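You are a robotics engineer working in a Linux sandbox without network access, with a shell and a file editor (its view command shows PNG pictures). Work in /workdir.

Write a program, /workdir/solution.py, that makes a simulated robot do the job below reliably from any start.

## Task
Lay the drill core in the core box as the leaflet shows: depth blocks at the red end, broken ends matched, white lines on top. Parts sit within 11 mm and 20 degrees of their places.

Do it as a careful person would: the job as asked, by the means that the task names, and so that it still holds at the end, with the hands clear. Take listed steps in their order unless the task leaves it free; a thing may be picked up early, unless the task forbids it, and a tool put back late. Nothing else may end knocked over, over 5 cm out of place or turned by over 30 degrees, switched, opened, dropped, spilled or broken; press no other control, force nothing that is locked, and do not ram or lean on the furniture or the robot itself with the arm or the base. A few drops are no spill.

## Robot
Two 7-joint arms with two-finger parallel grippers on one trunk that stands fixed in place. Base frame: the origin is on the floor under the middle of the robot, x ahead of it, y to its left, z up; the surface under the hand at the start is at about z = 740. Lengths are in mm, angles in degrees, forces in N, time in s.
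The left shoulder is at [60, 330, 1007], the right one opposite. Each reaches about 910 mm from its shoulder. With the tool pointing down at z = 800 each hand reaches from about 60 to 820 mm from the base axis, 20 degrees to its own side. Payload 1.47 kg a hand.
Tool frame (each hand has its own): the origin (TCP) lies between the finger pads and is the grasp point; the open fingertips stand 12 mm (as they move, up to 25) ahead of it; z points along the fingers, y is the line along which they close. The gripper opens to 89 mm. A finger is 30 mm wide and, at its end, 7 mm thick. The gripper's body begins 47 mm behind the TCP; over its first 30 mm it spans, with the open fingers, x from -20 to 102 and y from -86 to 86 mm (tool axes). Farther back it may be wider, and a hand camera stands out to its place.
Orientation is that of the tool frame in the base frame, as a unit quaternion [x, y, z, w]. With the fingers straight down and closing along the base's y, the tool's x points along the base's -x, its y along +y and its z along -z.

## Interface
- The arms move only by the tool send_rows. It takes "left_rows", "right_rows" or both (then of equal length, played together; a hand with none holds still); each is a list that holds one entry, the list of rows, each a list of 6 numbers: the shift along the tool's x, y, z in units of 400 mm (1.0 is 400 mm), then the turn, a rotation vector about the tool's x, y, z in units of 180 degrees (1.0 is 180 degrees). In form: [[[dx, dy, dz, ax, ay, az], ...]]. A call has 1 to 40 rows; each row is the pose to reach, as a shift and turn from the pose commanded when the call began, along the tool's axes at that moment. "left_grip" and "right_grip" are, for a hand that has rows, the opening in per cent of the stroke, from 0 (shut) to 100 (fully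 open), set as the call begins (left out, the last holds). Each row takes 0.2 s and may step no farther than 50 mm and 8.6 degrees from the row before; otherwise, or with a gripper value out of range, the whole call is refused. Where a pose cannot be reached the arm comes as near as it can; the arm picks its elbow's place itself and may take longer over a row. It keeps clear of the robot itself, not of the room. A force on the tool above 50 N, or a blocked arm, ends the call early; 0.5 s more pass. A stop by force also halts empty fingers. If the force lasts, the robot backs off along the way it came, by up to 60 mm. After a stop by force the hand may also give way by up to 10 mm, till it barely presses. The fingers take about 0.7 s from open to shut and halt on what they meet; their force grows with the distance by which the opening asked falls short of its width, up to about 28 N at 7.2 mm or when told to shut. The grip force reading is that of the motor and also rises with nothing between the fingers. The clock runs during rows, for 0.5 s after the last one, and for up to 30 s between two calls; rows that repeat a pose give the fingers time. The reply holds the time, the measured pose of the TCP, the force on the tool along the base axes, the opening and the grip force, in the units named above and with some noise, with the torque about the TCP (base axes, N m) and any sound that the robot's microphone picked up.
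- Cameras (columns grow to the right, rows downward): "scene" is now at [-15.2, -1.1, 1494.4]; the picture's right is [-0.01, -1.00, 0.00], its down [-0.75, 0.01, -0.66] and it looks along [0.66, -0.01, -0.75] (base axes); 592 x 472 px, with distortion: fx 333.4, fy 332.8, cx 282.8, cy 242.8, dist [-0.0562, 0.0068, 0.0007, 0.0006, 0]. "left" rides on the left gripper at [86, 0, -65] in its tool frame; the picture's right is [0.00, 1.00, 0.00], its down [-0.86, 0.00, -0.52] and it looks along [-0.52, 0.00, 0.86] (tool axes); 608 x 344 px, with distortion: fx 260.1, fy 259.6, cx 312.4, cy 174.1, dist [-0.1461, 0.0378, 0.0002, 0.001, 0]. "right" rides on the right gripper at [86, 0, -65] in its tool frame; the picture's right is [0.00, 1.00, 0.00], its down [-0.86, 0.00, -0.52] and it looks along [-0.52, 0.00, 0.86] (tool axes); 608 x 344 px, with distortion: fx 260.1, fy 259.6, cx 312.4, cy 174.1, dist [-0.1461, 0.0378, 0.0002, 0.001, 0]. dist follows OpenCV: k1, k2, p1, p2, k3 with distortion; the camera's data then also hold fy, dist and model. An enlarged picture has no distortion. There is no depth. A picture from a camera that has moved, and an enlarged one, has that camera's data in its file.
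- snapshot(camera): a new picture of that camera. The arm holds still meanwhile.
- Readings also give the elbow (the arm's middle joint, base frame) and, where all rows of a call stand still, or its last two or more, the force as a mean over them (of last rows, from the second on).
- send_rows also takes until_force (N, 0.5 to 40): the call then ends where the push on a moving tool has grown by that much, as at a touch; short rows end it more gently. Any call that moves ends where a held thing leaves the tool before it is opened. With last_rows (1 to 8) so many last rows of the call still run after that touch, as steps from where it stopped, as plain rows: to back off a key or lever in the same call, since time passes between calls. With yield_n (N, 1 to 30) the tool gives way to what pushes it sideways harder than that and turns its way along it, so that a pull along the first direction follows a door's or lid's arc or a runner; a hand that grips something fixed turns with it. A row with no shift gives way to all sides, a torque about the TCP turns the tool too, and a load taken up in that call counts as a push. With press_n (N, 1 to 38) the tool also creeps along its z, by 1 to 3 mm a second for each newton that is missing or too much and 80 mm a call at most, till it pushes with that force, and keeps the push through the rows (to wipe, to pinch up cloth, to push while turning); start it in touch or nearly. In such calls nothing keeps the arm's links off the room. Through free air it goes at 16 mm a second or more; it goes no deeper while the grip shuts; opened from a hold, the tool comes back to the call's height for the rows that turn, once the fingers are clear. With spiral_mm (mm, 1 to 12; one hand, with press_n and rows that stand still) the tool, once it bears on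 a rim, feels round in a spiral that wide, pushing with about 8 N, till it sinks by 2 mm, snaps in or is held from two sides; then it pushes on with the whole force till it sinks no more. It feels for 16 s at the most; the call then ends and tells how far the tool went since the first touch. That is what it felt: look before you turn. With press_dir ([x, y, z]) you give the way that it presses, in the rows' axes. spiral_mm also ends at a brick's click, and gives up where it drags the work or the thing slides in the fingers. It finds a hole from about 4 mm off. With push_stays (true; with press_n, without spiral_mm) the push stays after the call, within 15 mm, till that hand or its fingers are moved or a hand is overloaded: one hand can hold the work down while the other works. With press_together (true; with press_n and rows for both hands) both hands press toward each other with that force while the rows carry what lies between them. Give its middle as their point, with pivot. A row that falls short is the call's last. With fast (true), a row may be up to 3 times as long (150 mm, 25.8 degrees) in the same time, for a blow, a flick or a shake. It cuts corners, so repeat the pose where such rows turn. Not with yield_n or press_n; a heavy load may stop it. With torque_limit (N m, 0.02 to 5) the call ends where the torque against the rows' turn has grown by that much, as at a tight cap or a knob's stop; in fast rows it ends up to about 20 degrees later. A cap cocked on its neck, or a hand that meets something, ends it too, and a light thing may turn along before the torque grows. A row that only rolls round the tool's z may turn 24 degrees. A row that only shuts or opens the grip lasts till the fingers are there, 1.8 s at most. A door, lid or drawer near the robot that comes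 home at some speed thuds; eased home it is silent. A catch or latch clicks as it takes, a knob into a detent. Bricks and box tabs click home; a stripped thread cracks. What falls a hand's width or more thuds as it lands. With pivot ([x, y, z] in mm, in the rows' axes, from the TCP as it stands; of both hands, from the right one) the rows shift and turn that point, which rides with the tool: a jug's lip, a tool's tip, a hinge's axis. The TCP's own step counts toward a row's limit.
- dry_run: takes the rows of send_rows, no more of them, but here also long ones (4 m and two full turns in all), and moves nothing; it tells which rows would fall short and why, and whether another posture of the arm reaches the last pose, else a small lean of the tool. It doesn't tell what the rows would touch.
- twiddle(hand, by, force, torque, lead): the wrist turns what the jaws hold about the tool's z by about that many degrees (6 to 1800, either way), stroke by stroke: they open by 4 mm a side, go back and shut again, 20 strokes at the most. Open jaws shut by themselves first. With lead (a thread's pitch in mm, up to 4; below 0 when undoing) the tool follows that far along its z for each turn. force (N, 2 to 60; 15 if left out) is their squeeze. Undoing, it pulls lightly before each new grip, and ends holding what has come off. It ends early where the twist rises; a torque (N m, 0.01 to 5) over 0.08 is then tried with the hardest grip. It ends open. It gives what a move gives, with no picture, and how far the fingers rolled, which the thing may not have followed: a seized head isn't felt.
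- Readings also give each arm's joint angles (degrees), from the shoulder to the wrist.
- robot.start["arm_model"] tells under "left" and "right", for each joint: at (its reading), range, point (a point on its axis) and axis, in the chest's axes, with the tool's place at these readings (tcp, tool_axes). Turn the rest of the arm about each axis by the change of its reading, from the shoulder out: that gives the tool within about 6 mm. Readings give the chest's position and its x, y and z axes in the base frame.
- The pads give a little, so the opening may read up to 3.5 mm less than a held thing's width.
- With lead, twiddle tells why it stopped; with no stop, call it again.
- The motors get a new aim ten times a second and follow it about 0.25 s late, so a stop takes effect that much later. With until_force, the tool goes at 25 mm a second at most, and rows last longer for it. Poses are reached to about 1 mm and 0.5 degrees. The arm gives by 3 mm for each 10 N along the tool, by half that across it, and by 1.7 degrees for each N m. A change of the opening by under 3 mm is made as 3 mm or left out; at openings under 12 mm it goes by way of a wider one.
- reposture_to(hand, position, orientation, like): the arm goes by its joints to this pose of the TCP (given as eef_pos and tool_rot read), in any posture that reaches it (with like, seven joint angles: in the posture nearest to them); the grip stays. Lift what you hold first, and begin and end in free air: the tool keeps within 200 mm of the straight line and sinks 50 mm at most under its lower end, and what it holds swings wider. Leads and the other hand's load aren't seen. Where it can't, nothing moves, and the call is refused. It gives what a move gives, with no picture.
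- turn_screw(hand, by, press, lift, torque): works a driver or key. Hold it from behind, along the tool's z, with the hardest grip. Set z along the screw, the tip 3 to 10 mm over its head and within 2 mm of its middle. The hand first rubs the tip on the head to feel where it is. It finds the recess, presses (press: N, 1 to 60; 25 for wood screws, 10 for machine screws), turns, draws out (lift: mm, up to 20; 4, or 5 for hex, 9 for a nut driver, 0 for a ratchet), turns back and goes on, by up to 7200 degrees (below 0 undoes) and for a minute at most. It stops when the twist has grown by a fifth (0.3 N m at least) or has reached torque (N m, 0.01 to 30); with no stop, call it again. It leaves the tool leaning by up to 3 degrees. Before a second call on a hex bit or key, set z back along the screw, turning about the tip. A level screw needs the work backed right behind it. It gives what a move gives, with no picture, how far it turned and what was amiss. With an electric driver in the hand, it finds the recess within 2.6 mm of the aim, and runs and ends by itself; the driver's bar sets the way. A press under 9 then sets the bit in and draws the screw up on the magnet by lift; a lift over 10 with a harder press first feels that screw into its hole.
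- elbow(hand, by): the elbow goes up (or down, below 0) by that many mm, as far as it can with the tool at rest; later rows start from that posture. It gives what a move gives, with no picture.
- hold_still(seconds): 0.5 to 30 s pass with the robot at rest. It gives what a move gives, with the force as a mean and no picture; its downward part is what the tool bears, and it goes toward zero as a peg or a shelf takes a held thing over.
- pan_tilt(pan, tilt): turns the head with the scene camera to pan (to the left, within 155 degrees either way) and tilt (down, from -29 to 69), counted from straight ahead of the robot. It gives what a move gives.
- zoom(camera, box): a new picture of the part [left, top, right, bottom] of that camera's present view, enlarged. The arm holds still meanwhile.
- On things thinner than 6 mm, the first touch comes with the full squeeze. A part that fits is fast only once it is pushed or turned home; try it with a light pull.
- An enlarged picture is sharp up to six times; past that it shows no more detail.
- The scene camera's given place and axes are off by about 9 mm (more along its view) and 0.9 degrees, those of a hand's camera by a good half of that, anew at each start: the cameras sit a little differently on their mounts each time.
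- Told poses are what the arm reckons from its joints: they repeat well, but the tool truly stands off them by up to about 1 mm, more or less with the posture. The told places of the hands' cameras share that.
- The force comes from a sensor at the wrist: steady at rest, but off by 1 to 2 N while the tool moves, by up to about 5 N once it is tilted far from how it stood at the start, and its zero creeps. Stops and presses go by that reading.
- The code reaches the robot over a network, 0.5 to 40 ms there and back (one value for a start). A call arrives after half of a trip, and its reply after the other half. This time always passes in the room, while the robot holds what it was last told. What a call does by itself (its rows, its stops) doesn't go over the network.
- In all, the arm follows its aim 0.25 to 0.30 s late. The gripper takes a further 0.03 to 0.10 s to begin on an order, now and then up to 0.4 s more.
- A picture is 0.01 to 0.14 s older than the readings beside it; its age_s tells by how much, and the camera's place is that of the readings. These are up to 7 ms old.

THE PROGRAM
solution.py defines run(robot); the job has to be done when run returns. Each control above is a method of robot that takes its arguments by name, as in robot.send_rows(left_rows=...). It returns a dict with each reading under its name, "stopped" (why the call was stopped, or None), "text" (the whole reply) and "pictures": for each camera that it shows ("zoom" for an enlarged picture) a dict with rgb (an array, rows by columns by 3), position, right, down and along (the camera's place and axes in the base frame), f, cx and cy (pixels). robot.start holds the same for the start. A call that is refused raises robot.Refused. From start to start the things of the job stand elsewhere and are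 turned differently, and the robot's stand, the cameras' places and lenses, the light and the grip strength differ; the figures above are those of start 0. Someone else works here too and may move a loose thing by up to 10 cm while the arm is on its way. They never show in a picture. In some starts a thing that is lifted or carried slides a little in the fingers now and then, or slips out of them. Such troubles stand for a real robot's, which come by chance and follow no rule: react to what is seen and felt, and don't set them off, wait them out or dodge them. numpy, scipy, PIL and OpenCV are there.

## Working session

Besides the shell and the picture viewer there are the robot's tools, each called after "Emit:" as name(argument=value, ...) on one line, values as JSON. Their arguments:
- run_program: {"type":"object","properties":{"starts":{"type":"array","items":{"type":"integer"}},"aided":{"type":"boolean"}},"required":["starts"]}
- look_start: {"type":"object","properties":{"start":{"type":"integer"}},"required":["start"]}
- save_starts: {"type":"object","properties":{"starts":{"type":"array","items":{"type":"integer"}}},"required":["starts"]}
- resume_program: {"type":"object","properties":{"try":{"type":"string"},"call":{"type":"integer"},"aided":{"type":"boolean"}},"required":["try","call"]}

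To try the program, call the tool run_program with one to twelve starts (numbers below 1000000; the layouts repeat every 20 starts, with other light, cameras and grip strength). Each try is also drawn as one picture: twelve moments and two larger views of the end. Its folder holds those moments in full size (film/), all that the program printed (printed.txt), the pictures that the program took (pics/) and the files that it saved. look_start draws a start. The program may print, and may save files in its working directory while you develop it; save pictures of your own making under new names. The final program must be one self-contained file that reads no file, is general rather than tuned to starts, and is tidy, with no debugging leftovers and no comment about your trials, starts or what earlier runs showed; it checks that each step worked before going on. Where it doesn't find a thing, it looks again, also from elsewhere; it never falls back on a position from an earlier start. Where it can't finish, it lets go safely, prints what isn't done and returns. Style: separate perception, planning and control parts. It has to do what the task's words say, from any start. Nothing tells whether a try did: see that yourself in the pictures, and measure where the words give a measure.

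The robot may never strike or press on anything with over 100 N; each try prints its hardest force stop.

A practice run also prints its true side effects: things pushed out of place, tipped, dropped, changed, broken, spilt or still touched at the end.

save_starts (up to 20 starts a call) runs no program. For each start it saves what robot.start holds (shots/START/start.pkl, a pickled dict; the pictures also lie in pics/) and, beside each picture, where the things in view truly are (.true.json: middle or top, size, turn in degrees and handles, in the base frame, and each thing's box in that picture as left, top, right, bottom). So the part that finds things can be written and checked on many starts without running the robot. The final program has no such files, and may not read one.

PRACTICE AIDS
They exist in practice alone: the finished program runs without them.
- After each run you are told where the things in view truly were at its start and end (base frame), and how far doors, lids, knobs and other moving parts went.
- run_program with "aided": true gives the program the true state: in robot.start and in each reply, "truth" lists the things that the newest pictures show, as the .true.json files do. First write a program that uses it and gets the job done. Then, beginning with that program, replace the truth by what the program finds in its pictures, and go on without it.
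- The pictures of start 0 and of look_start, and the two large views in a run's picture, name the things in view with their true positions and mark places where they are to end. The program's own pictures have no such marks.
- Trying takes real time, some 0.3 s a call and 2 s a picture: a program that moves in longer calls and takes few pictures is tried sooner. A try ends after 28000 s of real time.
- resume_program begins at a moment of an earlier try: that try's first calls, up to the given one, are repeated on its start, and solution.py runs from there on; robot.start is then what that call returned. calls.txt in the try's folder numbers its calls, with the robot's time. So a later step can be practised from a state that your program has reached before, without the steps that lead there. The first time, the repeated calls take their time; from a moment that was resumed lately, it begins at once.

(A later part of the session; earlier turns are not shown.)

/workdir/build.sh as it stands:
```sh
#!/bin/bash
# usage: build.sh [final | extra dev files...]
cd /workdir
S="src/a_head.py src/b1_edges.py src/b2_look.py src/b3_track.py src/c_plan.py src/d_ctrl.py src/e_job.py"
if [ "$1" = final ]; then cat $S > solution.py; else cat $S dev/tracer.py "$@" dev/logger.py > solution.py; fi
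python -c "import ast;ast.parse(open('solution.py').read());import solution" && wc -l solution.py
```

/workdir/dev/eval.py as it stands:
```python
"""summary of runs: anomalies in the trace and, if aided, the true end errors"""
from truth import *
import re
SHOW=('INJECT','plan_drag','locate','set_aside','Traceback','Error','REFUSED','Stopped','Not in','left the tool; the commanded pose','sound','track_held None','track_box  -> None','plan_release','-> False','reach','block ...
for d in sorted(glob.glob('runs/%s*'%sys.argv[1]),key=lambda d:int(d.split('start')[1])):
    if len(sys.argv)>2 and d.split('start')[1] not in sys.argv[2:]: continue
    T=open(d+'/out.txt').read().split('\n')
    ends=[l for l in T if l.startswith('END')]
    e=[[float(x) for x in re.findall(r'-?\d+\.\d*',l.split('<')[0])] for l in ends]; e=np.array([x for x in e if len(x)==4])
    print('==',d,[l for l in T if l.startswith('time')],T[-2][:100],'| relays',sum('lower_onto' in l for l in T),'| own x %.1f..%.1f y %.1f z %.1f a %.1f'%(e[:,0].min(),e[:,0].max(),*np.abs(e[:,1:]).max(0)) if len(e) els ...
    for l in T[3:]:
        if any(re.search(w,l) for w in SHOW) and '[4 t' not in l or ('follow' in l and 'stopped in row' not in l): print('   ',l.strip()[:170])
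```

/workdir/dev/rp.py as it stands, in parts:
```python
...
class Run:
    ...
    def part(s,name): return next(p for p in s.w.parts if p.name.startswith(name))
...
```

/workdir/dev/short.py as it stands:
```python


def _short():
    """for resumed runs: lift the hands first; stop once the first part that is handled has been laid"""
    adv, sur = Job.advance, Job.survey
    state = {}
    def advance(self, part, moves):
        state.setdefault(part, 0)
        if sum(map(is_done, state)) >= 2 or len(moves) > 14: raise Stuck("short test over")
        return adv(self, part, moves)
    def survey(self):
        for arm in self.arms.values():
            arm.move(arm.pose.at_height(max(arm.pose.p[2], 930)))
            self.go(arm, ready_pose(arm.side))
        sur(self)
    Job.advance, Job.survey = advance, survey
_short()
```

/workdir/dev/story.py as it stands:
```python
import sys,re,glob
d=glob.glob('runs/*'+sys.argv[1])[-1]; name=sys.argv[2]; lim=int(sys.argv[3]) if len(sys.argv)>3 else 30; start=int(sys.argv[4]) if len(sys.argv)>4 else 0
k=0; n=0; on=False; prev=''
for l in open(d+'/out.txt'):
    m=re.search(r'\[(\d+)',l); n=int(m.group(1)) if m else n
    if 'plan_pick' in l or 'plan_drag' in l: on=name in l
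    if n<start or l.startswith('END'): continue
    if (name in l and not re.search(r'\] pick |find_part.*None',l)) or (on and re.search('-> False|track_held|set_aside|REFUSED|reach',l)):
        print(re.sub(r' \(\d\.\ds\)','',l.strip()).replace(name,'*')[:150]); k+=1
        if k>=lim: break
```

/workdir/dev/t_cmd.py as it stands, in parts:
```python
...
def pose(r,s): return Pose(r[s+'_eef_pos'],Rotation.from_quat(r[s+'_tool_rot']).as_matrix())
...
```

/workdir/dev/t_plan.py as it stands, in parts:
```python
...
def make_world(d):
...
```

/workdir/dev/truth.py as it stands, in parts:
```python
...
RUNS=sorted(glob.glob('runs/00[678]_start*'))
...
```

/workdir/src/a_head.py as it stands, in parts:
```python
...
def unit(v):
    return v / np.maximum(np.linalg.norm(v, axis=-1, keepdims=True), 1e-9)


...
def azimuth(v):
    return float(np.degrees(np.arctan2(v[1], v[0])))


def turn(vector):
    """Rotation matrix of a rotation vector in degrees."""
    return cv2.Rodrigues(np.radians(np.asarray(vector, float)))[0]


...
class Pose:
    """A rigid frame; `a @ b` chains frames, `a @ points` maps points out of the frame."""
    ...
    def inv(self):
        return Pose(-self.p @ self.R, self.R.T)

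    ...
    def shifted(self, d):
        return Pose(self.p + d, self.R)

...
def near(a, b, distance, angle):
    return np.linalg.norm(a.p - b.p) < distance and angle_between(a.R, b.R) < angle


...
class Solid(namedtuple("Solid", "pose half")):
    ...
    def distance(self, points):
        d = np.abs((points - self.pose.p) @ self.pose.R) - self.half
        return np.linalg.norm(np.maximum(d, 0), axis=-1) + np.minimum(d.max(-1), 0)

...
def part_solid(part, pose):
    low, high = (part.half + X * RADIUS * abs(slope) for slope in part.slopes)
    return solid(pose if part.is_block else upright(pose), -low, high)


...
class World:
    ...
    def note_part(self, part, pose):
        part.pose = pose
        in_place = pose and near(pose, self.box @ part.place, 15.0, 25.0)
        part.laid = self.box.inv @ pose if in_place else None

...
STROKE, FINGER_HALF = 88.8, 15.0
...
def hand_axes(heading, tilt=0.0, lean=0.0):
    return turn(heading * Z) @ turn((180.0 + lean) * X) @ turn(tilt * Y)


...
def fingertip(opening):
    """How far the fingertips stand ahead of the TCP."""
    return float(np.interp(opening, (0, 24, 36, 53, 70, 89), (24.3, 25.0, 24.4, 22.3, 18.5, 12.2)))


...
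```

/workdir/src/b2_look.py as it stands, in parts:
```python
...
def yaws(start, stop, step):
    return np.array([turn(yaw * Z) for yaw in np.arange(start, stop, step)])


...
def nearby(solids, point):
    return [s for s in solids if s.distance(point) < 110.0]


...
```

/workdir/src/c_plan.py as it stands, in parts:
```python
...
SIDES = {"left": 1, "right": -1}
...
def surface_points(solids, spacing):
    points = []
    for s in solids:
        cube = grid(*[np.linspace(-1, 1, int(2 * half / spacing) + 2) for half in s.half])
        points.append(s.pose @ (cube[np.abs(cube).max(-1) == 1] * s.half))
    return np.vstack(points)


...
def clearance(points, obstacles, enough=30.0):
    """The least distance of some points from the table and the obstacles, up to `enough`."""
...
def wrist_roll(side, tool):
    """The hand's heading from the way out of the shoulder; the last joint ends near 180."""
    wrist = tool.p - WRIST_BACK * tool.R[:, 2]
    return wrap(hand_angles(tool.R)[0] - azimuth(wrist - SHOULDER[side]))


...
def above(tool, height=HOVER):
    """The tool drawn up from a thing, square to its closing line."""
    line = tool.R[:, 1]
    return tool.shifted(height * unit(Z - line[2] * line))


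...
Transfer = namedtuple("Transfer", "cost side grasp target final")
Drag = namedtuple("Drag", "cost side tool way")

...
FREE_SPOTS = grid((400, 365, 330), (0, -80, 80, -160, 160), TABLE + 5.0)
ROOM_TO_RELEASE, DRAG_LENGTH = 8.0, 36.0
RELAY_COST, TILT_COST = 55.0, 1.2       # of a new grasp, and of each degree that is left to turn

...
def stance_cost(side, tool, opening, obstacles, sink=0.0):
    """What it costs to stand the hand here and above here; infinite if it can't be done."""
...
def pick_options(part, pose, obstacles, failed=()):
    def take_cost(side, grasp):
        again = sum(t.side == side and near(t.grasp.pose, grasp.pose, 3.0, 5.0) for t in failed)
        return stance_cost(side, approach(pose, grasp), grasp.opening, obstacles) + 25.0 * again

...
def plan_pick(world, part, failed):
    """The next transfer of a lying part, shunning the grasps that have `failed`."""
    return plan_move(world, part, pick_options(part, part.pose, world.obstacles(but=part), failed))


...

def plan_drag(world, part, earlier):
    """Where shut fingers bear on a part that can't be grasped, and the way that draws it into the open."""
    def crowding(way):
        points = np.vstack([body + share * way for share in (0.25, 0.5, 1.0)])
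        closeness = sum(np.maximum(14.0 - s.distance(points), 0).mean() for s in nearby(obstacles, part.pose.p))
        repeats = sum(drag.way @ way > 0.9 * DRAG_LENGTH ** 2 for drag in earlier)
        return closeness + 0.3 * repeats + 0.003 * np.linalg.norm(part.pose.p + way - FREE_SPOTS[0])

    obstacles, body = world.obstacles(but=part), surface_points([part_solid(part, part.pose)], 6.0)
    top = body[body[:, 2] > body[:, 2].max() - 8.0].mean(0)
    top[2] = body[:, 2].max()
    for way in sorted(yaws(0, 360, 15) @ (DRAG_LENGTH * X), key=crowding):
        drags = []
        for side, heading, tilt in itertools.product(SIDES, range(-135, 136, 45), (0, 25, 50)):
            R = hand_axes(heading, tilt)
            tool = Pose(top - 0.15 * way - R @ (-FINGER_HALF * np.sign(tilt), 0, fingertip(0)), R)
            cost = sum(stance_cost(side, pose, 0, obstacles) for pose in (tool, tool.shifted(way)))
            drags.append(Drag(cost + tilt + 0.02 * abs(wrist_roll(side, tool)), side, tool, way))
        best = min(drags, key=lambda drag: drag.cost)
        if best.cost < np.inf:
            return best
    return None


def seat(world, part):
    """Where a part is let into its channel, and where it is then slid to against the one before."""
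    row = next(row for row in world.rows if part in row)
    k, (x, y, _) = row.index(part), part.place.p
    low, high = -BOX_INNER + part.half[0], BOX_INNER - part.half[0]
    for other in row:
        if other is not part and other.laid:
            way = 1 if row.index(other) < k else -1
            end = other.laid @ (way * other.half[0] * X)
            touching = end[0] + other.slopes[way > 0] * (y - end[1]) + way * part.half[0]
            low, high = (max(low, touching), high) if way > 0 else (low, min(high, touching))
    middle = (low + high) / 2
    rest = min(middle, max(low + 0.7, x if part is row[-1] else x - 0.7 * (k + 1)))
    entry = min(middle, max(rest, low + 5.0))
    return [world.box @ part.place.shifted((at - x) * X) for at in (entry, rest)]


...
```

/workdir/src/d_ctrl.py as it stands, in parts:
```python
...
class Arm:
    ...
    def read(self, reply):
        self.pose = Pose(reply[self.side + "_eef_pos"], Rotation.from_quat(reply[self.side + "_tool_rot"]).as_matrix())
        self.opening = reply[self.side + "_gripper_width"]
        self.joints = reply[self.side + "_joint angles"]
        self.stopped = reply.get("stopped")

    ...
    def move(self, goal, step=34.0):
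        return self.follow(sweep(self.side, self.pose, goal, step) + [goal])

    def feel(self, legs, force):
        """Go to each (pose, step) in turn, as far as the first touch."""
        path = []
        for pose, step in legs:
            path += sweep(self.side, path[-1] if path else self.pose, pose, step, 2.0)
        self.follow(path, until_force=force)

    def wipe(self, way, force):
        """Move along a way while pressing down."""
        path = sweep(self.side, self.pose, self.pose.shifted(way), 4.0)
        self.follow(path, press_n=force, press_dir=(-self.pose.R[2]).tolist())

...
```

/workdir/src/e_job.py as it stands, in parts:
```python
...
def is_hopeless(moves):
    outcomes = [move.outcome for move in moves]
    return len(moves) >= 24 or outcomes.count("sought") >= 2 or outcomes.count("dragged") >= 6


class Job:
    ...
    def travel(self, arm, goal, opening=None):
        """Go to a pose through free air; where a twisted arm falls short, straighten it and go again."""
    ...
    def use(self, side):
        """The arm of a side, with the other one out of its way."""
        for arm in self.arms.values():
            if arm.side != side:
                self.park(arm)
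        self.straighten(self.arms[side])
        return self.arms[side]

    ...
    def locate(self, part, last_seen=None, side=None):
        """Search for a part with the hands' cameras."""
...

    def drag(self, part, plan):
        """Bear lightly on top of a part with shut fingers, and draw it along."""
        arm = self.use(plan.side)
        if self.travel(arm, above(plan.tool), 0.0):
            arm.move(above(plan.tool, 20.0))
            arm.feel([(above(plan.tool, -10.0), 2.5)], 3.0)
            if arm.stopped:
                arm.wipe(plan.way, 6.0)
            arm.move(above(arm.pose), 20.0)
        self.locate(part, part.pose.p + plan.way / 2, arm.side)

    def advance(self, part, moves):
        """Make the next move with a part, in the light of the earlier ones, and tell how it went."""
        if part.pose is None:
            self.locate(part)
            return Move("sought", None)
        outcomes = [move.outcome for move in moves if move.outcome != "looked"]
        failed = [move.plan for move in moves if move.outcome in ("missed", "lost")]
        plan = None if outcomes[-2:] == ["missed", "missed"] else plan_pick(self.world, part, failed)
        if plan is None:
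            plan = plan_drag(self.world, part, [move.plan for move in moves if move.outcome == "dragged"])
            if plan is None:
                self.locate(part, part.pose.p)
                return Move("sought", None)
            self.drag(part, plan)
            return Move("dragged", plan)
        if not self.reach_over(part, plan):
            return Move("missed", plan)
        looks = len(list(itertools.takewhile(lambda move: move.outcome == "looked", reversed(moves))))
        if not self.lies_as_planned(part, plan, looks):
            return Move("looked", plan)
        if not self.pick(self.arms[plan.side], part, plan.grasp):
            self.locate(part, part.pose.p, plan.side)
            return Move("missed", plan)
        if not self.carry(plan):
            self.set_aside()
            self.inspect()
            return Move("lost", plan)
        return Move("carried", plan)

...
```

View /workdir/v/a.png

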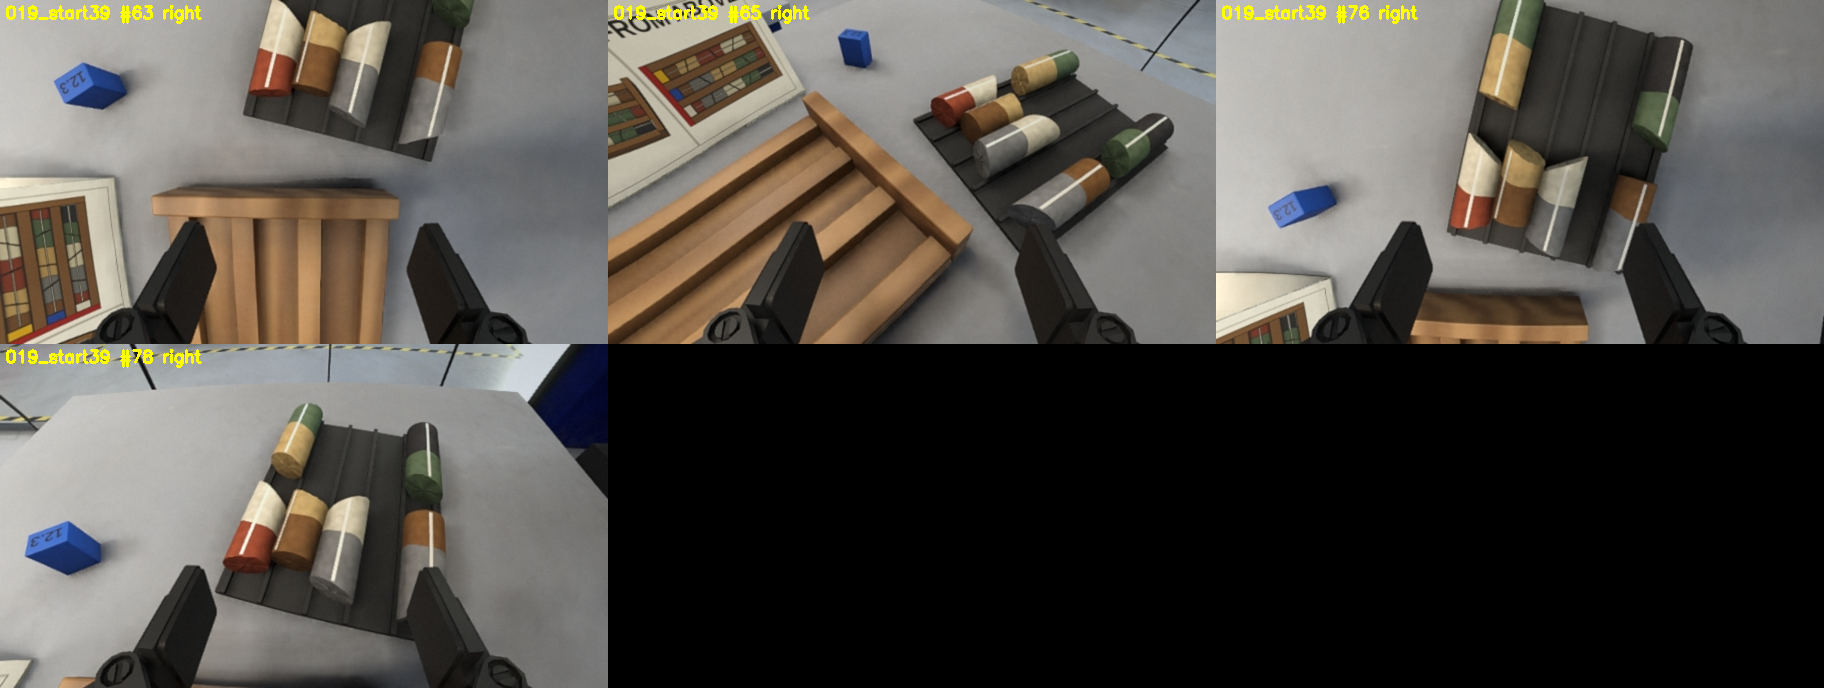

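```bash
cd /workdir && rm -rf v/src_019 && cp -r src v/src_019 && python - <<'EOF'
import re
p='src/c_plan.py'; s=open(p).read()
s=s.replace('''Drag = namedtuple("Drag", "cost side tool way")''','''Shove = namedtuple("Shove", "cost side tool way on_top")''')
s=s.replace('''ROOM_TO_RELEASE, DRAG_LENGTH = 8.0, 36.0
''','''ROOM_TO_RELEASE, DRAG_LENGTH, PUSH_LENGTHS = 8.0, 36.0, (25.0, 40.0, 50.0, 60.0, 75.0)
''')
old=s[s.index('def plan_drag('):s.index('def seat(')]
new='''def plan_push(world, part):
    """Where shut fingers stand behind a part, and the way along one of its axes that frees it for a grasp."""
    def grasp_cost(pose):
        return next((grasp.cost for _, grasp, take_cost in pick_options(part, pose, obstacles)
                     if grasp.cost < 60 and take_cost() < np.inf), np.inf)

    obstacles, middle = world.obstacles(but=part), part.pose.p
    body, pushes = surface_points([part_solid(part, part.pose)], 6.0) - middle, []
    axes = part.pose.R.T if part.is_block else part.pose.R.T[:1]
    for line in [unit(s * axis * (X + Y)) for axis in axes for s in (1, -1) if abs(axis[2]) < 0.7]:
        tips = middle + line * ((body @ line).min() - FINGER_HALF - 5.0) + Z * (body[:, 2].min() + 10.0)
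        for length in PUSH_LENGTHS:
            if clearance(middle + np.linspace(0, length + (body @ line).max(), 15)[:, None] * line, obstacles) < 9.0:
                break
            way, gain = (length + 5.0) * line, 0.5 * length + grasp_cost(part.pose.shifted(length * line))
            for side, heading in itertools.product(SIDES, (azimuth(line), azimuth(-line))):
                tool = Pose(tips + fingertip(0) * Z, hand_axes(heading))
                pushes.append(Shove(gain + stroke_cost(side, tool, way, obstacles), side, tool, way, False))
    return cheapest(pushes)


def plan_drag(world, part, earlier):
    """Where shut fingers bear on top of a part, and the way that draws it into the open."""
    def crowding(way):
        points = np.vstack([body + share * way for share in (0.25, 0.5, 1.0)])
        closeness = sum(np.maximum(14.0 - s.distance(points), 0).mean() for s in nearby(obstacles, part.pose.p))
        repeats = sum(unit(shove.way) @ unit(way) > 0.9 for shove in earlier)
        return closeness + 0.3 * repeats + 0.003 * np.linalg.norm(part.pose.p + way - FREE_SPOTS[0])

    obstacles, body = world.obstacles(but=part), surface_points([part_solid(part, part.pose)], 6.0)
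    top = body[body[:, 2] > body[:, 2].max() - 8.0].mean(0)
    top[2] = body[:, 2].max()
    for way in sorted(yaws(0, 360, 15) @ (DRAG_LENGTH * X), key=crowding):
        drags = []
        for side, heading, tilt in itertools.product(SIDES, range(-135, 136, 45), (0, 25, 50)):
            R = hand_axes(heading, tilt)
            tool = Pose(top - 0.15 * way - R @ (-FINGER_HALF * np.sign(tilt), 0, fingertip(0)), R)
            drags.append(Shove(tilt + stroke_cost(side, tool, way, obstacles), side, tool, way, True))
        if best := cheapest(drags):
            return best
    return None


def plan_shove(world, part, earlier):
    """How to shift a part that can't be grasped: by a push, unless the last shove was a push too."""
    push = None if earlier and not earlier[-1].on_top else plan_push(world, part)
    return push or plan_drag(world, part, earlier)


'''
pre='''def stroke_cost(side, tool, way, obstacles):
    """What it costs to move the shut fingers along a way."""
    return (sum(stance_cost(side, tool.shifted(share * way), 0, obstacles) for share in (0.0, 0.5, 1.0))
            + 0.02 * abs(wrist_roll(side, tool)))


def cheapest(plans):
    return min((plan for plan in plans if plan.cost < np.inf), key=lambda plan: plan.cost, default=None)


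'''
s=s.replace(old,pre+new)
open(p,'w').write(s)

p='src/e_job.py'; s=open(p).read()
old=s[s.index('    def drag(self'):s.index('    def advance(self')]
new='''    def shove(self, part, plan):
        """Shift a part with shut fingers, from behind it or by bearing lightly on its top; then find it."""
        arm = self.use(plan.side)
        if self.travel(arm, above(plan.tool), 0.0):
            arm.move(above(plan.tool, 20.0 if plan.on_top else 40.0))
            arm.feel([(above(plan.tool, -10.0 if plan.on_top else 0.0), 2.5)], 3.0)
            if plan.on_top and arm.stopped:
                arm.wipe(plan.way, 6.0)
            elif not plan.on_top and near(arm.pose, plan.tool, 6.0, 3.0):
                arm.feel([(arm.pose.shifted(plan.way), 5.0)], 10.0)
                arm.move(arm.pose.shifted(-4.0 * unit(plan.way)))
            arm.move(above(arm.pose), 20.0)
        self.locate(part, part.pose.p + plan.way / 2, arm.side)

'''
s=s.replace(old,new)
s=s.replace('''plan = plan_drag(self.world, part, [move.plan for move in moves if move.outcome == "dragged"])''','''plan = plan_shove(self.world, part, [move.plan for move in moves if move.outcome == "shoved"])''')
s=s.replace('self.drag(part, plan)','self.shove(part, plan)').replace('"dragged"','"shoved"')
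open(p,'w').write(s)
EOF
cat dev/tracer.py; cat dev/truth.py; cat dev/rp.py | head -40
```

```text
def _trace():
    import time
    np.set_printoptions(precision=1, suppress=True, linewidth=200)
    depth = [0]
    def fmt(v):
        if isinstance(v, Pose): return "<%s y%.0f t%.0f>" % (v.p, v.yaw, np.degrees(np.arccos(np.clip(v.R[2, 2], -1, 1))))
        if isinstance(v, Part): return v.name
        if isinstance(v, Arm): return v.side
        if isinstance(v, Transfer): return "T(%.0f %s %s w%.0f/%.0f a%d %s)" % (v.cost, v.side, hand_angles((v.target @ v.grasp.pose).R), v.grasp.width, v.grasp.opening, v.grasp.aside, "final" if v.final else fmt(v.target))
        if isinstance(v, Drag): return "D(%.0f %s %s %s way %s)" % (v.cost, v.side, v.tool.p, hand_angles(v.tool.R), v.way)
        if isinstance(v, Fit): return "F(%s %.2f %d)" % (fmt(v.pose), v.support, v.count)
        if isinstance(v, np.ndarray) and v.size < 5: return str(v)
        if isinstance(v, (bool, np.bool_, str, type(None))): return str(v)
        return "."
    def wrapf(name, f, enter):
        def g(*a, **k):
            args = " ".join(x for x in map(fmt, a) if x != ".")
            if enter: print("%s[%d t%.0f] %s %s" % ("  " * depth[0], _R[0]._n, _R[0].last["time_s"], name, args))
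            depth[0] += enter; t0 = time.process_time()
            try: r = f(*a, **k)
            finally: depth[0] -= enter
            if not enter: print("%s[%d] %s %s -> %s (%.1fs)" % ("  " * depth[0], _R[0]._n, name, args, fmt(r), time.process_time() - t0))
            elif r is not None: print("%s  -> %s" % ("  " * depth[0], fmt(r)))
            return r
        return g
    for n in ("find_fixtures", "calibrate", "locate", "inspect", "pick", "lower_into_box", "lower_onto", "let_go", "set_aside", "finish", "drag"):
        setattr(Job, n, wrapf(n, getattr(Job, n), 1))
    for n in ("find_box", "find_leaflet", "find_rack", "calibrate_hand", "refine_leaflet", "track_lying", "track_box", "plan_pick", "plan_release", "plan_drag"):
        globals()[n] = wrapf(n, globals()[n], 0)
    fp = find_part
    def find_part2(*a, **k):
        t0 = time.process_time(); r = fp(*a, **k)
        if r or depth[0]: print("%s[%d] find_part %s -> %s (%.1fs)" % ("  " * depth[0], _R[0]._n, a[2].name, fmt(r), time.process_time() - t0))
        return r
    globals()["find_part"] = find_part2
    th = track_held
    def track_held2(picture, part, tool, grasp):
        r = th(picture, part, tool, grasp)
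        e = r and grasp @ r.inv
        print("%s[%d] track_held %s" % ("  " * depth[0], _R[0]._n, "None" if r is None else "%s %s" % (e.p, turn_vector(e.R))))
        return r
    globals()["track_held"] = track_held2
    fo = Arm.follow
    def follow(self, path, opening=None, **o):
        r = fo(self, path, opening, **o)
        if not r or (self.stopped): print("%s[%d] follow %s short by %s %.1fdeg: %s" % ("  " * depth[0], _R[0]._n, self.side, path[-1].p - self.pose.p, angle_between(path[-1].R, self.pose.R), str(self.stopped)[:70]))
        return r
    Arm.follow = follow
    rp = Arm.reposture
    def reposture(self, goal):
        j = np.array(self.joints); r = rp(self, goal); print("%s[%d] reposture %s %s %s -> %s" % ("  " * depth[0], _R[0]._n, self.side, r, j, np.array(self.joints))); return r
    Arm.reposture = reposture
    fin = Job.finish
    def finish(self):
        fin(self)
        for p in self.world.parts:
            print("END", p.name, p.laid and (p.laid.p - p.place.p, round(angle_between(p.laid.R, p.place.R), 1)), fmt(p.pose))
        print("time", _R[0].last["time_s"], "calls", _R[0]._n, "cpu %.0f" % time.process_time())
    Job.finish = finish
_R = []
_trace()
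_run0 = run
def run(robot):
    _R.append(robot); robot.last = robot.start
    _run0(robot)
from data import *
SRC=('a_head.py','b1_edges.py','b2_look.py','b3_track.py','c_plan.py')
globals().update(load_src(*SRC))
SIZES = [None,72,100,87,85,None,92,71,101,71,None,74,95,81,97]
PARTS=[p for r in make_rows() for p in r]
def true_pose(part, t):
    pose = flat_pose(*t["centre"], t["yaw"])
    if not part.is_block:
        if abs(t["centre"][2]-764)<.5: pose.p[2]=763.5
        if abs(t["centre"][2]-769.5)<.6: pose.p[2]=769.4
        pose = pose @ Pose(X*RADIUS*(abs(part.slopes[0])-abs(part.slopes[1]))/2)
    return pose
def replay(d):
    known={}; tilt={}; box=None
    def update(truth):
        nonlocal box
        seen=set()
        for t in truth:
            if t['name']=='core box': box=flat_pose(*t['centre'][:2],TABLE,t['yaw']); continue
            c=[p for p,s in zip(PARTS,SIZES) if (t['name'].split()[0]==p.colours[0] if p.is_block else (t['name']=='core piece' and abs(s-t['size'][0])<.6))]
            if len(c)>1:
                if c[0] not in known or c[1] not in known: c=[c[0] if t['yaw']<0 else c[1]]
                else:
                    still=[p for p in c if np.linalg.norm(known[p].p-t['centre'])<8]
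                    laid0=np.linalg.norm((box@c[0].place).p-known[c[0]].p)<15
                    c=still[:1] or [c[1] if laid0 else c[0]]
            known[c[0]]=true_pose(c[0],t); tilt[c[0]]=t['tilt']; seen.add(c[0])
        return seen
    update(log(d)[0][2]['truth'])
    for s in shots(d):
        s['seen']=update(s['truth']); s['poses']=dict(known); s['tilt']=dict(tilt); s['box']=box
        yield s
def tool(s): 
    r=s['read']; return Pose(r[s['cam']+'_eef_pos'],Rotation.from_quat(r[s['cam']+'_tool_rot']).as_matrix()), r[s['cam']+'_gripper_width']
CAL=pickle.load(open('/workdir/dev/cal.pkl','rb'))
def cameras(d):
    cams={k:Camera() for k in('left','right','scene')}
    for k in('left','right'): cams[k].mount=Pose(*CAL[d,k][:2])
    return cams
def pic(s,cams):
    return Picture(dict(s['data'],rgb=rgb(s)),cams[s['cam']],finger_solids(tool(s)[0],tool(s)[1]+5,1.5) if s['cam']!='scene' else ())
RUNS=sorted(glob.glob('runs/00[678]_start*'))
def draw(P,items,scale=2,blinds=()):
    im=cv2.resize(P.rgb[:,:,::-1].astype(np.uint8),None,fx=scale,fy=scale,interpolation=cv2.INTER_CUBIC)
    for outline,pose in items:
        o=outline(pose.inv@P.eye); pts=pose@o.points; sh=P.shows(pts,blinds)
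        for uv,k in zip(P.project(pts),sh):
            if P.frames(uv): cv2.circle(im,tuple(int(round(a)) for a in (uv+.5)*scale-.5),1,(0,255,0) if k else (255,0,0),-1)
    return im
def phase(s):
    """target part and phase of a hand shot"""
    if s['cam']=='scene': return None,None
    T,w=tool(s)
    p=min(s['poses'],key=lambda p:np.linalg.norm((s['poses'][p].p-T.p)*[1,1,.3]))
    q=T.inv@s['poses'][p].p
    if np.linalg.norm((s['poses'][p].p-T.p)[:2])>25 or p not in s['seen']: return None,None
    return p,('held' if w<38 and np.linalg.norm(q)<50 else 'laid' if w<50 else 'hover')
"""cameras of a full run, and pictures by call number"""
from truth import *
class Run:
    def __init__(s,d):
        s.d=d=glob.glob('runs/*'+d)[-1]; s.S={x['n']:x for x in shots(d)}; s.L=log(d); s.cams={k:Camera() for k in('left','right','scene')}
        first=s.P(min(s.S)); balance([first]); box=find_box([first]); s.w=World()
        for side in SIDES:
            box=calibrate_hand([s.P(n) for n,x in s.S.items() if x['cam']==side][:4] if 0 else [s.P(n) for n in [n for n,x in s.S.items() if x['cam']==side][:4]],box) or box
        s.w.note_box(box); sc=[n for n,x in s.S.items() if x['cam']=='scene']
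        k=next(i for i,n in enumerate(sc) if s.S[n]['key']=='zoom')
        calibrate_scene(s.P(sc[k]),find_box([s.P(sc[k-1])]),s.w.box); v=s.P(sc[k-1])
        s.w.leaflet=find_leaflet([v]); s.w.racks=[r for r in(find_rack([v],k) for k in(1,-1)) if r]
    def P(s,n): return pic(s.S[n],s.cams)
    def part(s,name): return next(p for p in s.w.parts if p.name.startswith(name))
    def truth(s,n,name=''): return [(t['name'],t['centre'],t['yaw'],t['tilt']) for t in s.S[n]['truth'] if t['name'].startswith(name)]
```

```bash
cd /workdir && sed -i 's/isinstance(v, Drag): return "D(%.0f %s %s %s way %s)" % (v.cost, v.side, v.tool.p, hand_angles(v.tool.R), v.way)/isinstance(v, Shove): return "S(%.0f %s %s %s way %s %s)" % (v.cost, v.side, v.tool.p, hand_angles(v.tool.R), v.way, "drag" if v.on_top else "push")/; s/"finish", "drag")/"finish", "shove")/; s/"plan_release", "plan_drag")/"plan_release", "plan_shove")/' dev/tracer.py && sed -i "s/'plan_drag'/'plan_shove'/" dev/eval.py && cat > dev/t_push.py <<'EOF'
"""drop each piece into a groove beside its own; can it be grasped, or pushed free?"""
from t_plan import *
rng=np.random.default_rng(1); tot={}
for d in (RUNS+sorted(glob.glob('runs/011_*')))[::2]:
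    w=make_world(d); out=[]
    for p in w.parts:
        if not p.is_block:
            home=p.pose; rack=min(w.racks,key=lambda r:np.linalg.norm(r.p-home.p)); loc=rack.inv@home.p
            s=rng.choice([-1,1]) if abs(loc[1])<20 else -np.sign(loc[1])
            p.pose=home.shifted(rack.R@np.array([rng.uniform(-25,25),s*38,0]))@Pose(R=turn(rng.choice([0,30,-30,60,-60,90])*X))
            t0=time.time(); t=plan_pick(w,p,[])
            if t: r='g'
            else:
                t0=time.time(); q=plan_push(w,p); r='p%.0f'%np.linalg.norm(q.way) if q else 'NONE'
            tot[r[0]]=tot.get(r[0],0)+1; out.append(r+('(%.0fs)'%(time.time()-t0) if time.time()-t0>3 else ''))
        w.note_part(p,w.box@p.place)
    print(d[9:],*out,flush=True)
print(tot)
EOF
time python dev/t_push.py
```

```text
start0 p80 p80 NONE p45 p55 g g g p55 g g g
start3 p65 p65 NONE p55 NONE g g g p55 g g g
start7 p80 p55 p55 p55 p55 g g g p45 g g g
start12 p45 p55 p45 p45 p45 g g g p65 g g g
start15 p65 p55 p55 p45 NONE g g g p45 g g g
start17 p65 p45 NONE p55 NONE g g g p55 g g g
start19 p80 p55 p55 p45 NONE g g g p55 g g g
start6 p65 p80 p80 p55 p55 g g g p45 g g g
[758.52  25.61 740.  ] [761.62  22.85 740.  ] 0.1 0.73
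start14 p80 p55 p65 p55 p45 g g g p65 g g g
[729.12  14.12 740.  ] [738.39  15.28 740.  ] 4.2 0.71
start8 p65 p80 p80 p45 p80 g g g p55 g g g
{'p': 53, 'N': 7, 'g': 60}
real	3m46.662s
user	3m48.925s
sys	0m0.532s
```

```bash
cd /workdir && grep -n "PUSH_LENGTHS\|def plan_push\|def plan_shove\|def shove" src/*.py && sed -i 's/(25.0, 40.0, 50.0, 60.0, 75.0)/(25.0, 40.0, 50.0, 60.0, 75.0, 90.0, 105.0)/' src/c_plan.py && ./build.sh dev/short.py && (timeout 550 python dev/t_push.py > v/t_push.txt 2>&1 &) ; sleep 1; echo started
```

```text
src/c_plan.py:155:ROOM_TO_RELEASE, DRAG_LENGTH, PUSH_LENGTHS = 8.0, 36.0, (25.0, 40.0, 50.0, 60.0, 75.0)
src/c_plan.py:317:def plan_push(world, part):
src/c_plan.py:328:        for length in PUSH_LENGTHS:
src/c_plan.py:360:def plan_shove(world, part, earlier):
src/e_job.py:292:    def shove(self, part, plan):
1896 solution.py
started
```

Emit:
resume_program(try="019_start39", call=67, aided=true)

```text
start 39: the program ran to its end; ended at 401 s after 114 calls; force stops 0; side effects: none; picture: runs/020_start39/film.png
truly, at the start (base frame, mm): core box middle [620.0, 0.0, 765.0], turned -90.0 degrees; yellow depth block middle [691.0, 226.0, 763.0], turned -69.0 degrees; core piece middle [519.0, -413.0, 764.0], turned -103.0 degrees; core piece middle [451.0, 413.0, 764.0], turned 78.0 degrees; core piece middle [616.0, -309.0, 764.0], turned -103.0 degrees; core piece middle [496.0, 285.0, 764.0], turned -102.0 degrees; blue depth block middle [801.0, -282.0, 763.0], turned -64.0 degrees; core piece middle [482.0, -268.0, 764.0], turned 77.0 degrees; core piece middle [426.0, 296.0, 764.0], turned -102.0 degrees; core piece middle [588.0, -427.0, 764.0], turned -103.0 degrees; core piece middle [562.0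, 262.0, 764.0], turned 78.0 degrees; white depth block middle [765.0, 390.0, 763.0], turned -83.0 degrees; core piece middle [588.0, 383.0, 764.0], turned -102.0 degrees; core piece middle [548.0, -292.0, 764.0], turned -103.0 degrees; core piece middle [520.0, 399.0, 764.0], turned 78.0 degrees; core piece middle [453.0, -389.0, 764.0], turned -103.0 degrees
truly, at the end (base frame, mm): core box middle [620.0, 0.0, 765.0], turned -90.0 degrees; yellow depth block middle [682.0, 152.0, 775.0], turned -90.0 degrees; core piece middle [682.0, 103.0, 770.0], turned -90.0 degrees; core piece middle [682.0, 32.0, 770.0], turned -90.0 degrees; core piece middle [617.0, -308.0, 764.0], turned -103.0 degrees; core piece middle [496.0, 285.0, 764.0], turned -102.0 degrees; blue depth block middle [801.0, -282.0, 763.0], turned -64.0 degrees; core piece middle [482.0, -268.0, 764.0], turned 77.0 degrees; core piece middle [426.0, 296.0, 764.0], turned -102.0 degrees; core piece middle [588.0, -427.0, 764.0], turned -103.0 degrees; core piece middle [562.0, 262.0, 764.0], turned 78.0 degrees; white depth block middle [765.0, 390.0, 763.0], turned -83.0 degrees; core piece middle [588.0, 383.0, 764.0], turned -102.0 degrees; core piece middle [547.0, -291.0, 764.0], turned -103.0 degrees; core piece middle [520.0, 399.0, 764.0], turned 78.0 degrees; core piece middle [453.0, -389.0, 764.0], turned -103.0 degrees
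Not in place: red-cream piece, cream-brown piece, blue block, brown-grey piece, grey-tan piece, tan-green piece, green-red piece, white block, red-grey piece, grey-cream piece, cream-green piece, green-black piece
```

```bash
cd /workdir && python dev/story.py 020_start39 "brown-tan piece" 60 | head -50; cat v/t_push.txt; grep -n "follow\|shove" runs/020_start39/out.txt | head -20
```

```text
[41] find_part * -> F(<[ 580.9 -302.2  763.8] y-104 t44> 0.79 242)
[51] plan_pick * -> None
[51] plan_shove * -> S(54 right [ 566.6 -360.3  780.4] [76.2  0.  -0. ] way [19.1 77.7 -0. ] push)
[51 t266] shove * S(54 right [ 566.6 -360.3  780.4] [76.2  0.  -0. ] way [19.1 77.7 -0. ] push)
[60 t295] locate * [ 590.4 -263.4  763.8] right
[66] find_part * -> F(<[ 595.5 -229.1  762.3] y-97 t47> 0.87 247)
[66] plan_pick * -> T(48 right [ 44.9   0.  -30. ] w35/57 a0 <[400.    0.  757.4] y-135 t0>)
[69] track_lying * -> <[ 595.7 -228.2  762.3] y-97 t47>
[75] track_held [ 0.5 -0.5  0.1] [ 0. -0. -0.]
[80] track_lying * -> <[400.6  -0.6 757.4] y-135 t0>
[80] plan_pick * -> T(2 left [-90.1   0.   -0. ] w35/57 a0 final)
[85] track_lying * -> <[400.   -1.2 757.4] y-135 t0>
[91] track_held [-0.5 -0.6  1. ] [ 0. -0. -0.]
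[97] track_lying * -> <[680.6 107.3 769.4] y-90 t0>
[107] track_lying * -> None
start0 p110 p80 NONE p45 p55 g g g p55 g g g
start3 p65 p65 NONE p55 NONE g g g p55 g g g
start7 p95 p55 p55 p55 p55 g g g p45 g g g
start12 p45 p55 p45 p45 p45 g g g p65 g g g
start15 p65 p55 p55 p45 NONE g g g p45 g g g
start17 p65 p45 NONE p55 NONE g g g p55 g g g
start19 p95 p55 p55 p45 NONE g g g p55 g g g
start6 p65 p80 p80 p55 p55 g g g p45 g g g
[758.52  25.61 740.  ] [761.62  22.85 740.  ] 0.1 0.73
start14 p95 p55 p65 p55 p45 g g g p65 g g g
[729.12  14.12 740.  ] [738.39  15.28 740.  ] 4.2 0.71
start8 p65 p80 p95 p45 p80 g g g p55 g g g
{'p': 53, 'N': 7, 'g': 60}
41:[51] plan_shove brown-tan piece -> S(54 right [ 566.6 -360.3  780.4] [76.2  0.  -0. ] way [19.1 77.7 -0. ] push) (0.9s)
42:[51 t266] shove brown-tan piece S(54 right [ 566.6 -360.3  780.4] [76.2  0.  -0. ] way [19.1 77.7 -0. ] push)
56:  [76] follow right short by [ 3.8 -3.8 -9.4] 0.3deg: stopped in row 20 (right hand): the force on the tool changed by as mu
69:  [93] follow left short by [-0.2 -0.2 -8.1] 0.3deg: stopped in row 17 (left hand): the force on the tool changed by as muc
81:  [109] follow left short by [-0.5 -0.5 -6.7] 0.2deg: stopped in row 18 (left hand): the force on the tool changed by as muc
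```

```bash
cd /workdir && cat > dev/t_push2.py <<'EOF'
from t_plan import *
rng=np.random.default_rng(1); tot={}
for d in (RUNS+sorted(glob.glob('runs/011_*')))[::2][:7]:
    w=make_world(d); out=[]
    for k,p in enumerate(w.parts):
        if not p.is_block:
            home=p.pose; rack=min(w.racks,key=lambda r:np.linalg.norm(r.p-home.p)); loc=rack.inv@home.p
            s=rng.choice([-1,1]) if abs(loc[1])<20 else -np.sign(loc[1])
            p.pose=home.shifted(rack.R@np.array([rng.uniform(-25,25),s*38,0]))@Pose(R=turn(rng.choice([0,30,-30,60,-60,90])*X))
            if k in (3,6) and plan_push(w,p) is None:
                ob=w.obstacles(but=p); middle=p.pose.p; body=surface_points([part_solid(p,p.pose)],6.)-middle
                print(d[9:],p.name,middle.round(),(rack.inv@middle).round())
                for s in (1,-1):
                    line=unit(s*p.pose.R[:,0]*(X+Y)); tips = middle + line * ((body @ line).min() - FINGER_HALF - 5.0) + Z * (body[:, 2].min() + 10.0)
                    r=[]
                    for L in PUSH_LENGTHS:
                        c=clearance(middle + np.linspace(0, L + (body @ line).max(), 15)[:, None] * line, ob)
                        g=next((g.cost for _,g,tc in pick_options(p,p.pose.shifted(L*line),ob) if tc()<np.inf),np.inf)
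                        sc=min(stroke_cost(sd,Pose(tips+fingertip(0)*Z,hand_axes(h)),(L+5)*line,ob) for sd in SIDES for h in (azimuth(line),azimuth(-line)))
                        r.append('%d:c%.0f g%.0f s%.0f'%(L,c,g,sc))
                    print('   ',line.round(1),*r,sep=' | ')
        w.note_part(p,w.box@p.place)
EOF
timeout 570 python dev/t_push2.py
```

```text
start0 red-cream piece [ 598. -324.  764.] [ 46. -31.  24.]
    | [ 0. -1.  0.] | 25:c12 ginf s3 | 40:c12 ginf s3 | 50:c12 ginf s3 | 60:c12 ginf s3 | 75:c12 ginf s3 | 90:c12 ginf s3 | 105:c12 ginf s3
    | [-0.  1. -0.] | 25:c12 ginf s3 | 40:c12 ginf s3 | 50:c12 ginf s3 | 60:c5 g28 s3 | 75:c-8 g0 s3 | 90:c-7 g28 s3 | 105:c-9 ginf s3
start3 red-cream piece [ 558. -263.  764.] [ 83. -40.  24.]
    | [-0.2 -1.   0. ] | 25:c12 ginf sinf | 40:c12 ginf sinf | 50:c12 ginf sinf | 60:c12 ginf sinf | 75:c12 ginf sinf | 90:c12 ginf sinf | 105:c12 ginf sinf
    | [ 0.2  1.  -0. ] | 25:c6 g28 s6 | 40:c-9 g0 s6 | 50:c-6 g25 s6 | 60:c-7 g28 s6 | 75:c-7 ginf s6 | 90:c-5 ginf s6 | 105:c-6 g28 s4
start3 brown-grey piece [ 490. -287.  764.] [48. 24. 24.]
    | [0.2 1.  0. ] | 25:c12 ginf s4 | 40:c9 ginf s4 | 50:c6 ginf s4 | 60:c5 g28 s4 | 75:c2 g0 s4 | 90:c-0 g28 s4 | 105:c-2 g143 s4
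    | [-0.2 -1.  -0. ] | 25:c12 ginf s4 | 40:c12 ginf s4 | 50:c12 ginf s4 | 60:c12 ginf s4 | 75:c12 ginf s4 | 90:c12 ginf s4 | 105:c12 ginf s4
start15 brown-grey piece [ 522. -303.  764.] [43. 27. 24.]
    | [0.5 0.9 0. ] | 25:c12 ginf s3 | 40:c12 ginf s3 | 50:c12 ginf s3 | 60:c12 g68 s3 | 75:c8 g28 s3 | 90:c-5 g0 s3 | 105:c-8 g28 s3
    | [-0.5 -0.9 -0. ] | 25:c12 ginf s3 | 40:c12 ginf s3 | 50:c12 ginf s3 | 60:c12 ginf s3 | 75:c12 ginf s3 | 90:c12 ginf s3 | 105:c12 ginf s3
start17 red-cream piece [ 569. -275.  764.] [ 76. -41.  24.]
    | [ 0. -1.  0.] | 25:c12 ginf s2 | 40:c12 ginf s3 | 50:c12 ginf s3 | 60:c12 ginf s3 | 75:c12 ginf s3 | 90:c12 ginf s3 | 105:c12 ginf s3
    | [-0.  1. -0.] | 25:c12 g68 s4 | 40:c3 g28 s4 | 50:c-7 g0 s4 | 60:c-8 g0 s4 | 75:c-7 g28 s4 | 90:c-8 ginf s4 | 105:c-8 g28 s4
start17 brown-grey piece [ 505. -307.  764.] [43. 23. 24.]
    | [0. 1. 0.] | 25:c12 ginf s3 | 40:c12 ginf s3 | 50:c12 ginf s3 | 60:c3 g63 s3 | 75:c-2 g20 s3 | 90:c-2 g0 s3 | 105:c-2 g28 s3
    | [-0. -1. -0.] | 25:c12 ginf s4 | 40:c12 ginf s4 | 50:c12 ginf s4 | 60:c12 ginf s4 | 75:c12 ginf s4 | 90:c12 ginf s4 | 105:c12 ginf s4
start19 brown-grey piece [ 514. -296.  764.] [47. 22. 24.]
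    | [0.2 1.  0. ] | 25:c12 ginf s3 | 40:c12 ginf s3 | 50:c12 ginf s3 | 60:c5 g48 s3 | 75:c-8 g0 s3 | 90:c-4 g0 s3 | 105:c-6 g0 s3
    | [-0.2 -1.  -0. ] | 25:c12 ginf s4 | 40:c12 ginf s4 | 50:c12 ginf s4 | 60:c12 ginf s4 | 75:c12 ginf s4 | 90:c12 ginf s4 | 105:c12 ginf s4
```

```bash
cd /workdir && python - <<'EOF'
p='src/c_plan.py'; s=open(p).read()
s=s.replace('''ROOM_TO_RELEASE, DRAG_LENGTH, PUSH_LENGTHS = 8.0, 36.0, (25.0, 40.0, 50.0, 60.0, 75.0, 90.0, 105.0)
''','''ROOM_TO_RELEASE, DRAG_LENGTH, PUSH_LENGTHS = 8.0, 36.0, (25, 40, 50, 60, 75, 100, 130, 160, 190)
''')
s=s.replace("0.5 * length + grasp_cost","length + grasp_cost")
open(p,'w').write(s)
EOF
python - <<'EOF'
import json,cv2,numpy as np
j=json.load(open('/workdir/start0/pics/000_scene.json')); print({k:j[k] for k in j if k!='rgb'})
EOF
timeout 570 python dev/t_push.py
```

```text
{'position': [-15.2, -1.1, 1494.4], 'right': [-0.0132, -0.9999, 0.0], 'down': [-0.7499, 0.0099, -0.6615], 'along': [0.6615, -0.0087, -0.7499], 'f': 333.4, 'cx': 282.8, 'cy': 242.8, 'fy': 332.8, 'dist': [-0.0562, 0.0068, 0.0007, 0.0006, 0], 'model': 'radial', 'age_s': 0.085}
start0 p105 p80 p195 p45 p55 g g g p55 g g g
start3 p65 p65 NONE p55 p165 g g g p55 g g g
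start7 p105 p55 p55 p55 p55 g g g p45 g g g
start12 p45 p55 p45 p45 p45 g g g p65 g g g
start15 p65 p55 p55 p45 p165 g g g p45 g g g
start17 p65 p45 NONE p55 p165 g g g p55 g g g
start19 p105 p55 p55 p45 p165 g g g p55 g g g
start6 p65 p80 p80 p55 p55 g g g p45 g g g
[758.52  25.61 740.  ] [761.62  22.85 740.  ] 0.1 0.73
start14 p105 p55 p55 p55 p45 g g g p65 g g g
[729.12  14.12 740.  ] [738.39  15.28 740.  ] 4.2 0.71
start8 p65 p80 p105 p45 p80 g g g p55 g g g
{'p': 58, 'g': 60, 'N': 2}
```

View /workdir/start0/pics/000_scene.png

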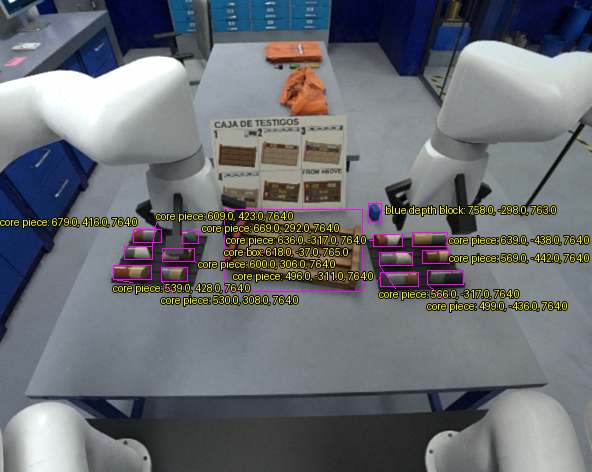

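```bash
cd /workdir && python - <<'EOF'
import json,cv2,numpy as np,glob
def back(j,uv):
    K=np.array([[j['f'],0,j['cx']],[0,j['fy'],j['cy']],[0,0,1]]); n=cv2.undistortPoints(np.float64([[uv]]),K,np.array(j['dist'],float))[0,0]
    d=n[0]*np.array(j['right'])+n[1]*np.array(j['down'])+np.array(j['along']); p=np.array(j['position']); return (p+d*(740-p[2])/d[2]).round()
j=json.load(open('start0/pics/000_scene.json'))
for uv in [(27,395),(546,383),(80,262),(490,255)]: print(uv,back(j,uv))
fs=sorted(glob.glob('shots/*/pics/*scene.png'))[:12]
ims=[cv2.resize(cv2.imread(f),None,fx=.75,fy=.75) for f in fs]
cv2.imwrite('v/a.png',np.vstack([np.hstack(ims[i:i+4]) for i in range(0,12,4)]))
ys=[]
for f in glob.glob('shots/*/pics/*scene*.true.json'):
    t=json.load(open(f)); t=t if isinstance(t,list) else t.get('things',t)
    ys+=[(x['centre'] if 'centre' in x else x['middle']) for x in t]
ys=np.array(ys); print(ys.min(0),ys.max(0))
EOF
```

```text
(27, 395) [207. 565. 740.]
(546, 383) [ 218. -601.  740.]
(80, 262) [583. 586. 740.]
(490, 255) [ 594. -627.  740.]
[ 399. -460.  763.] [876. 458. 765.]
```

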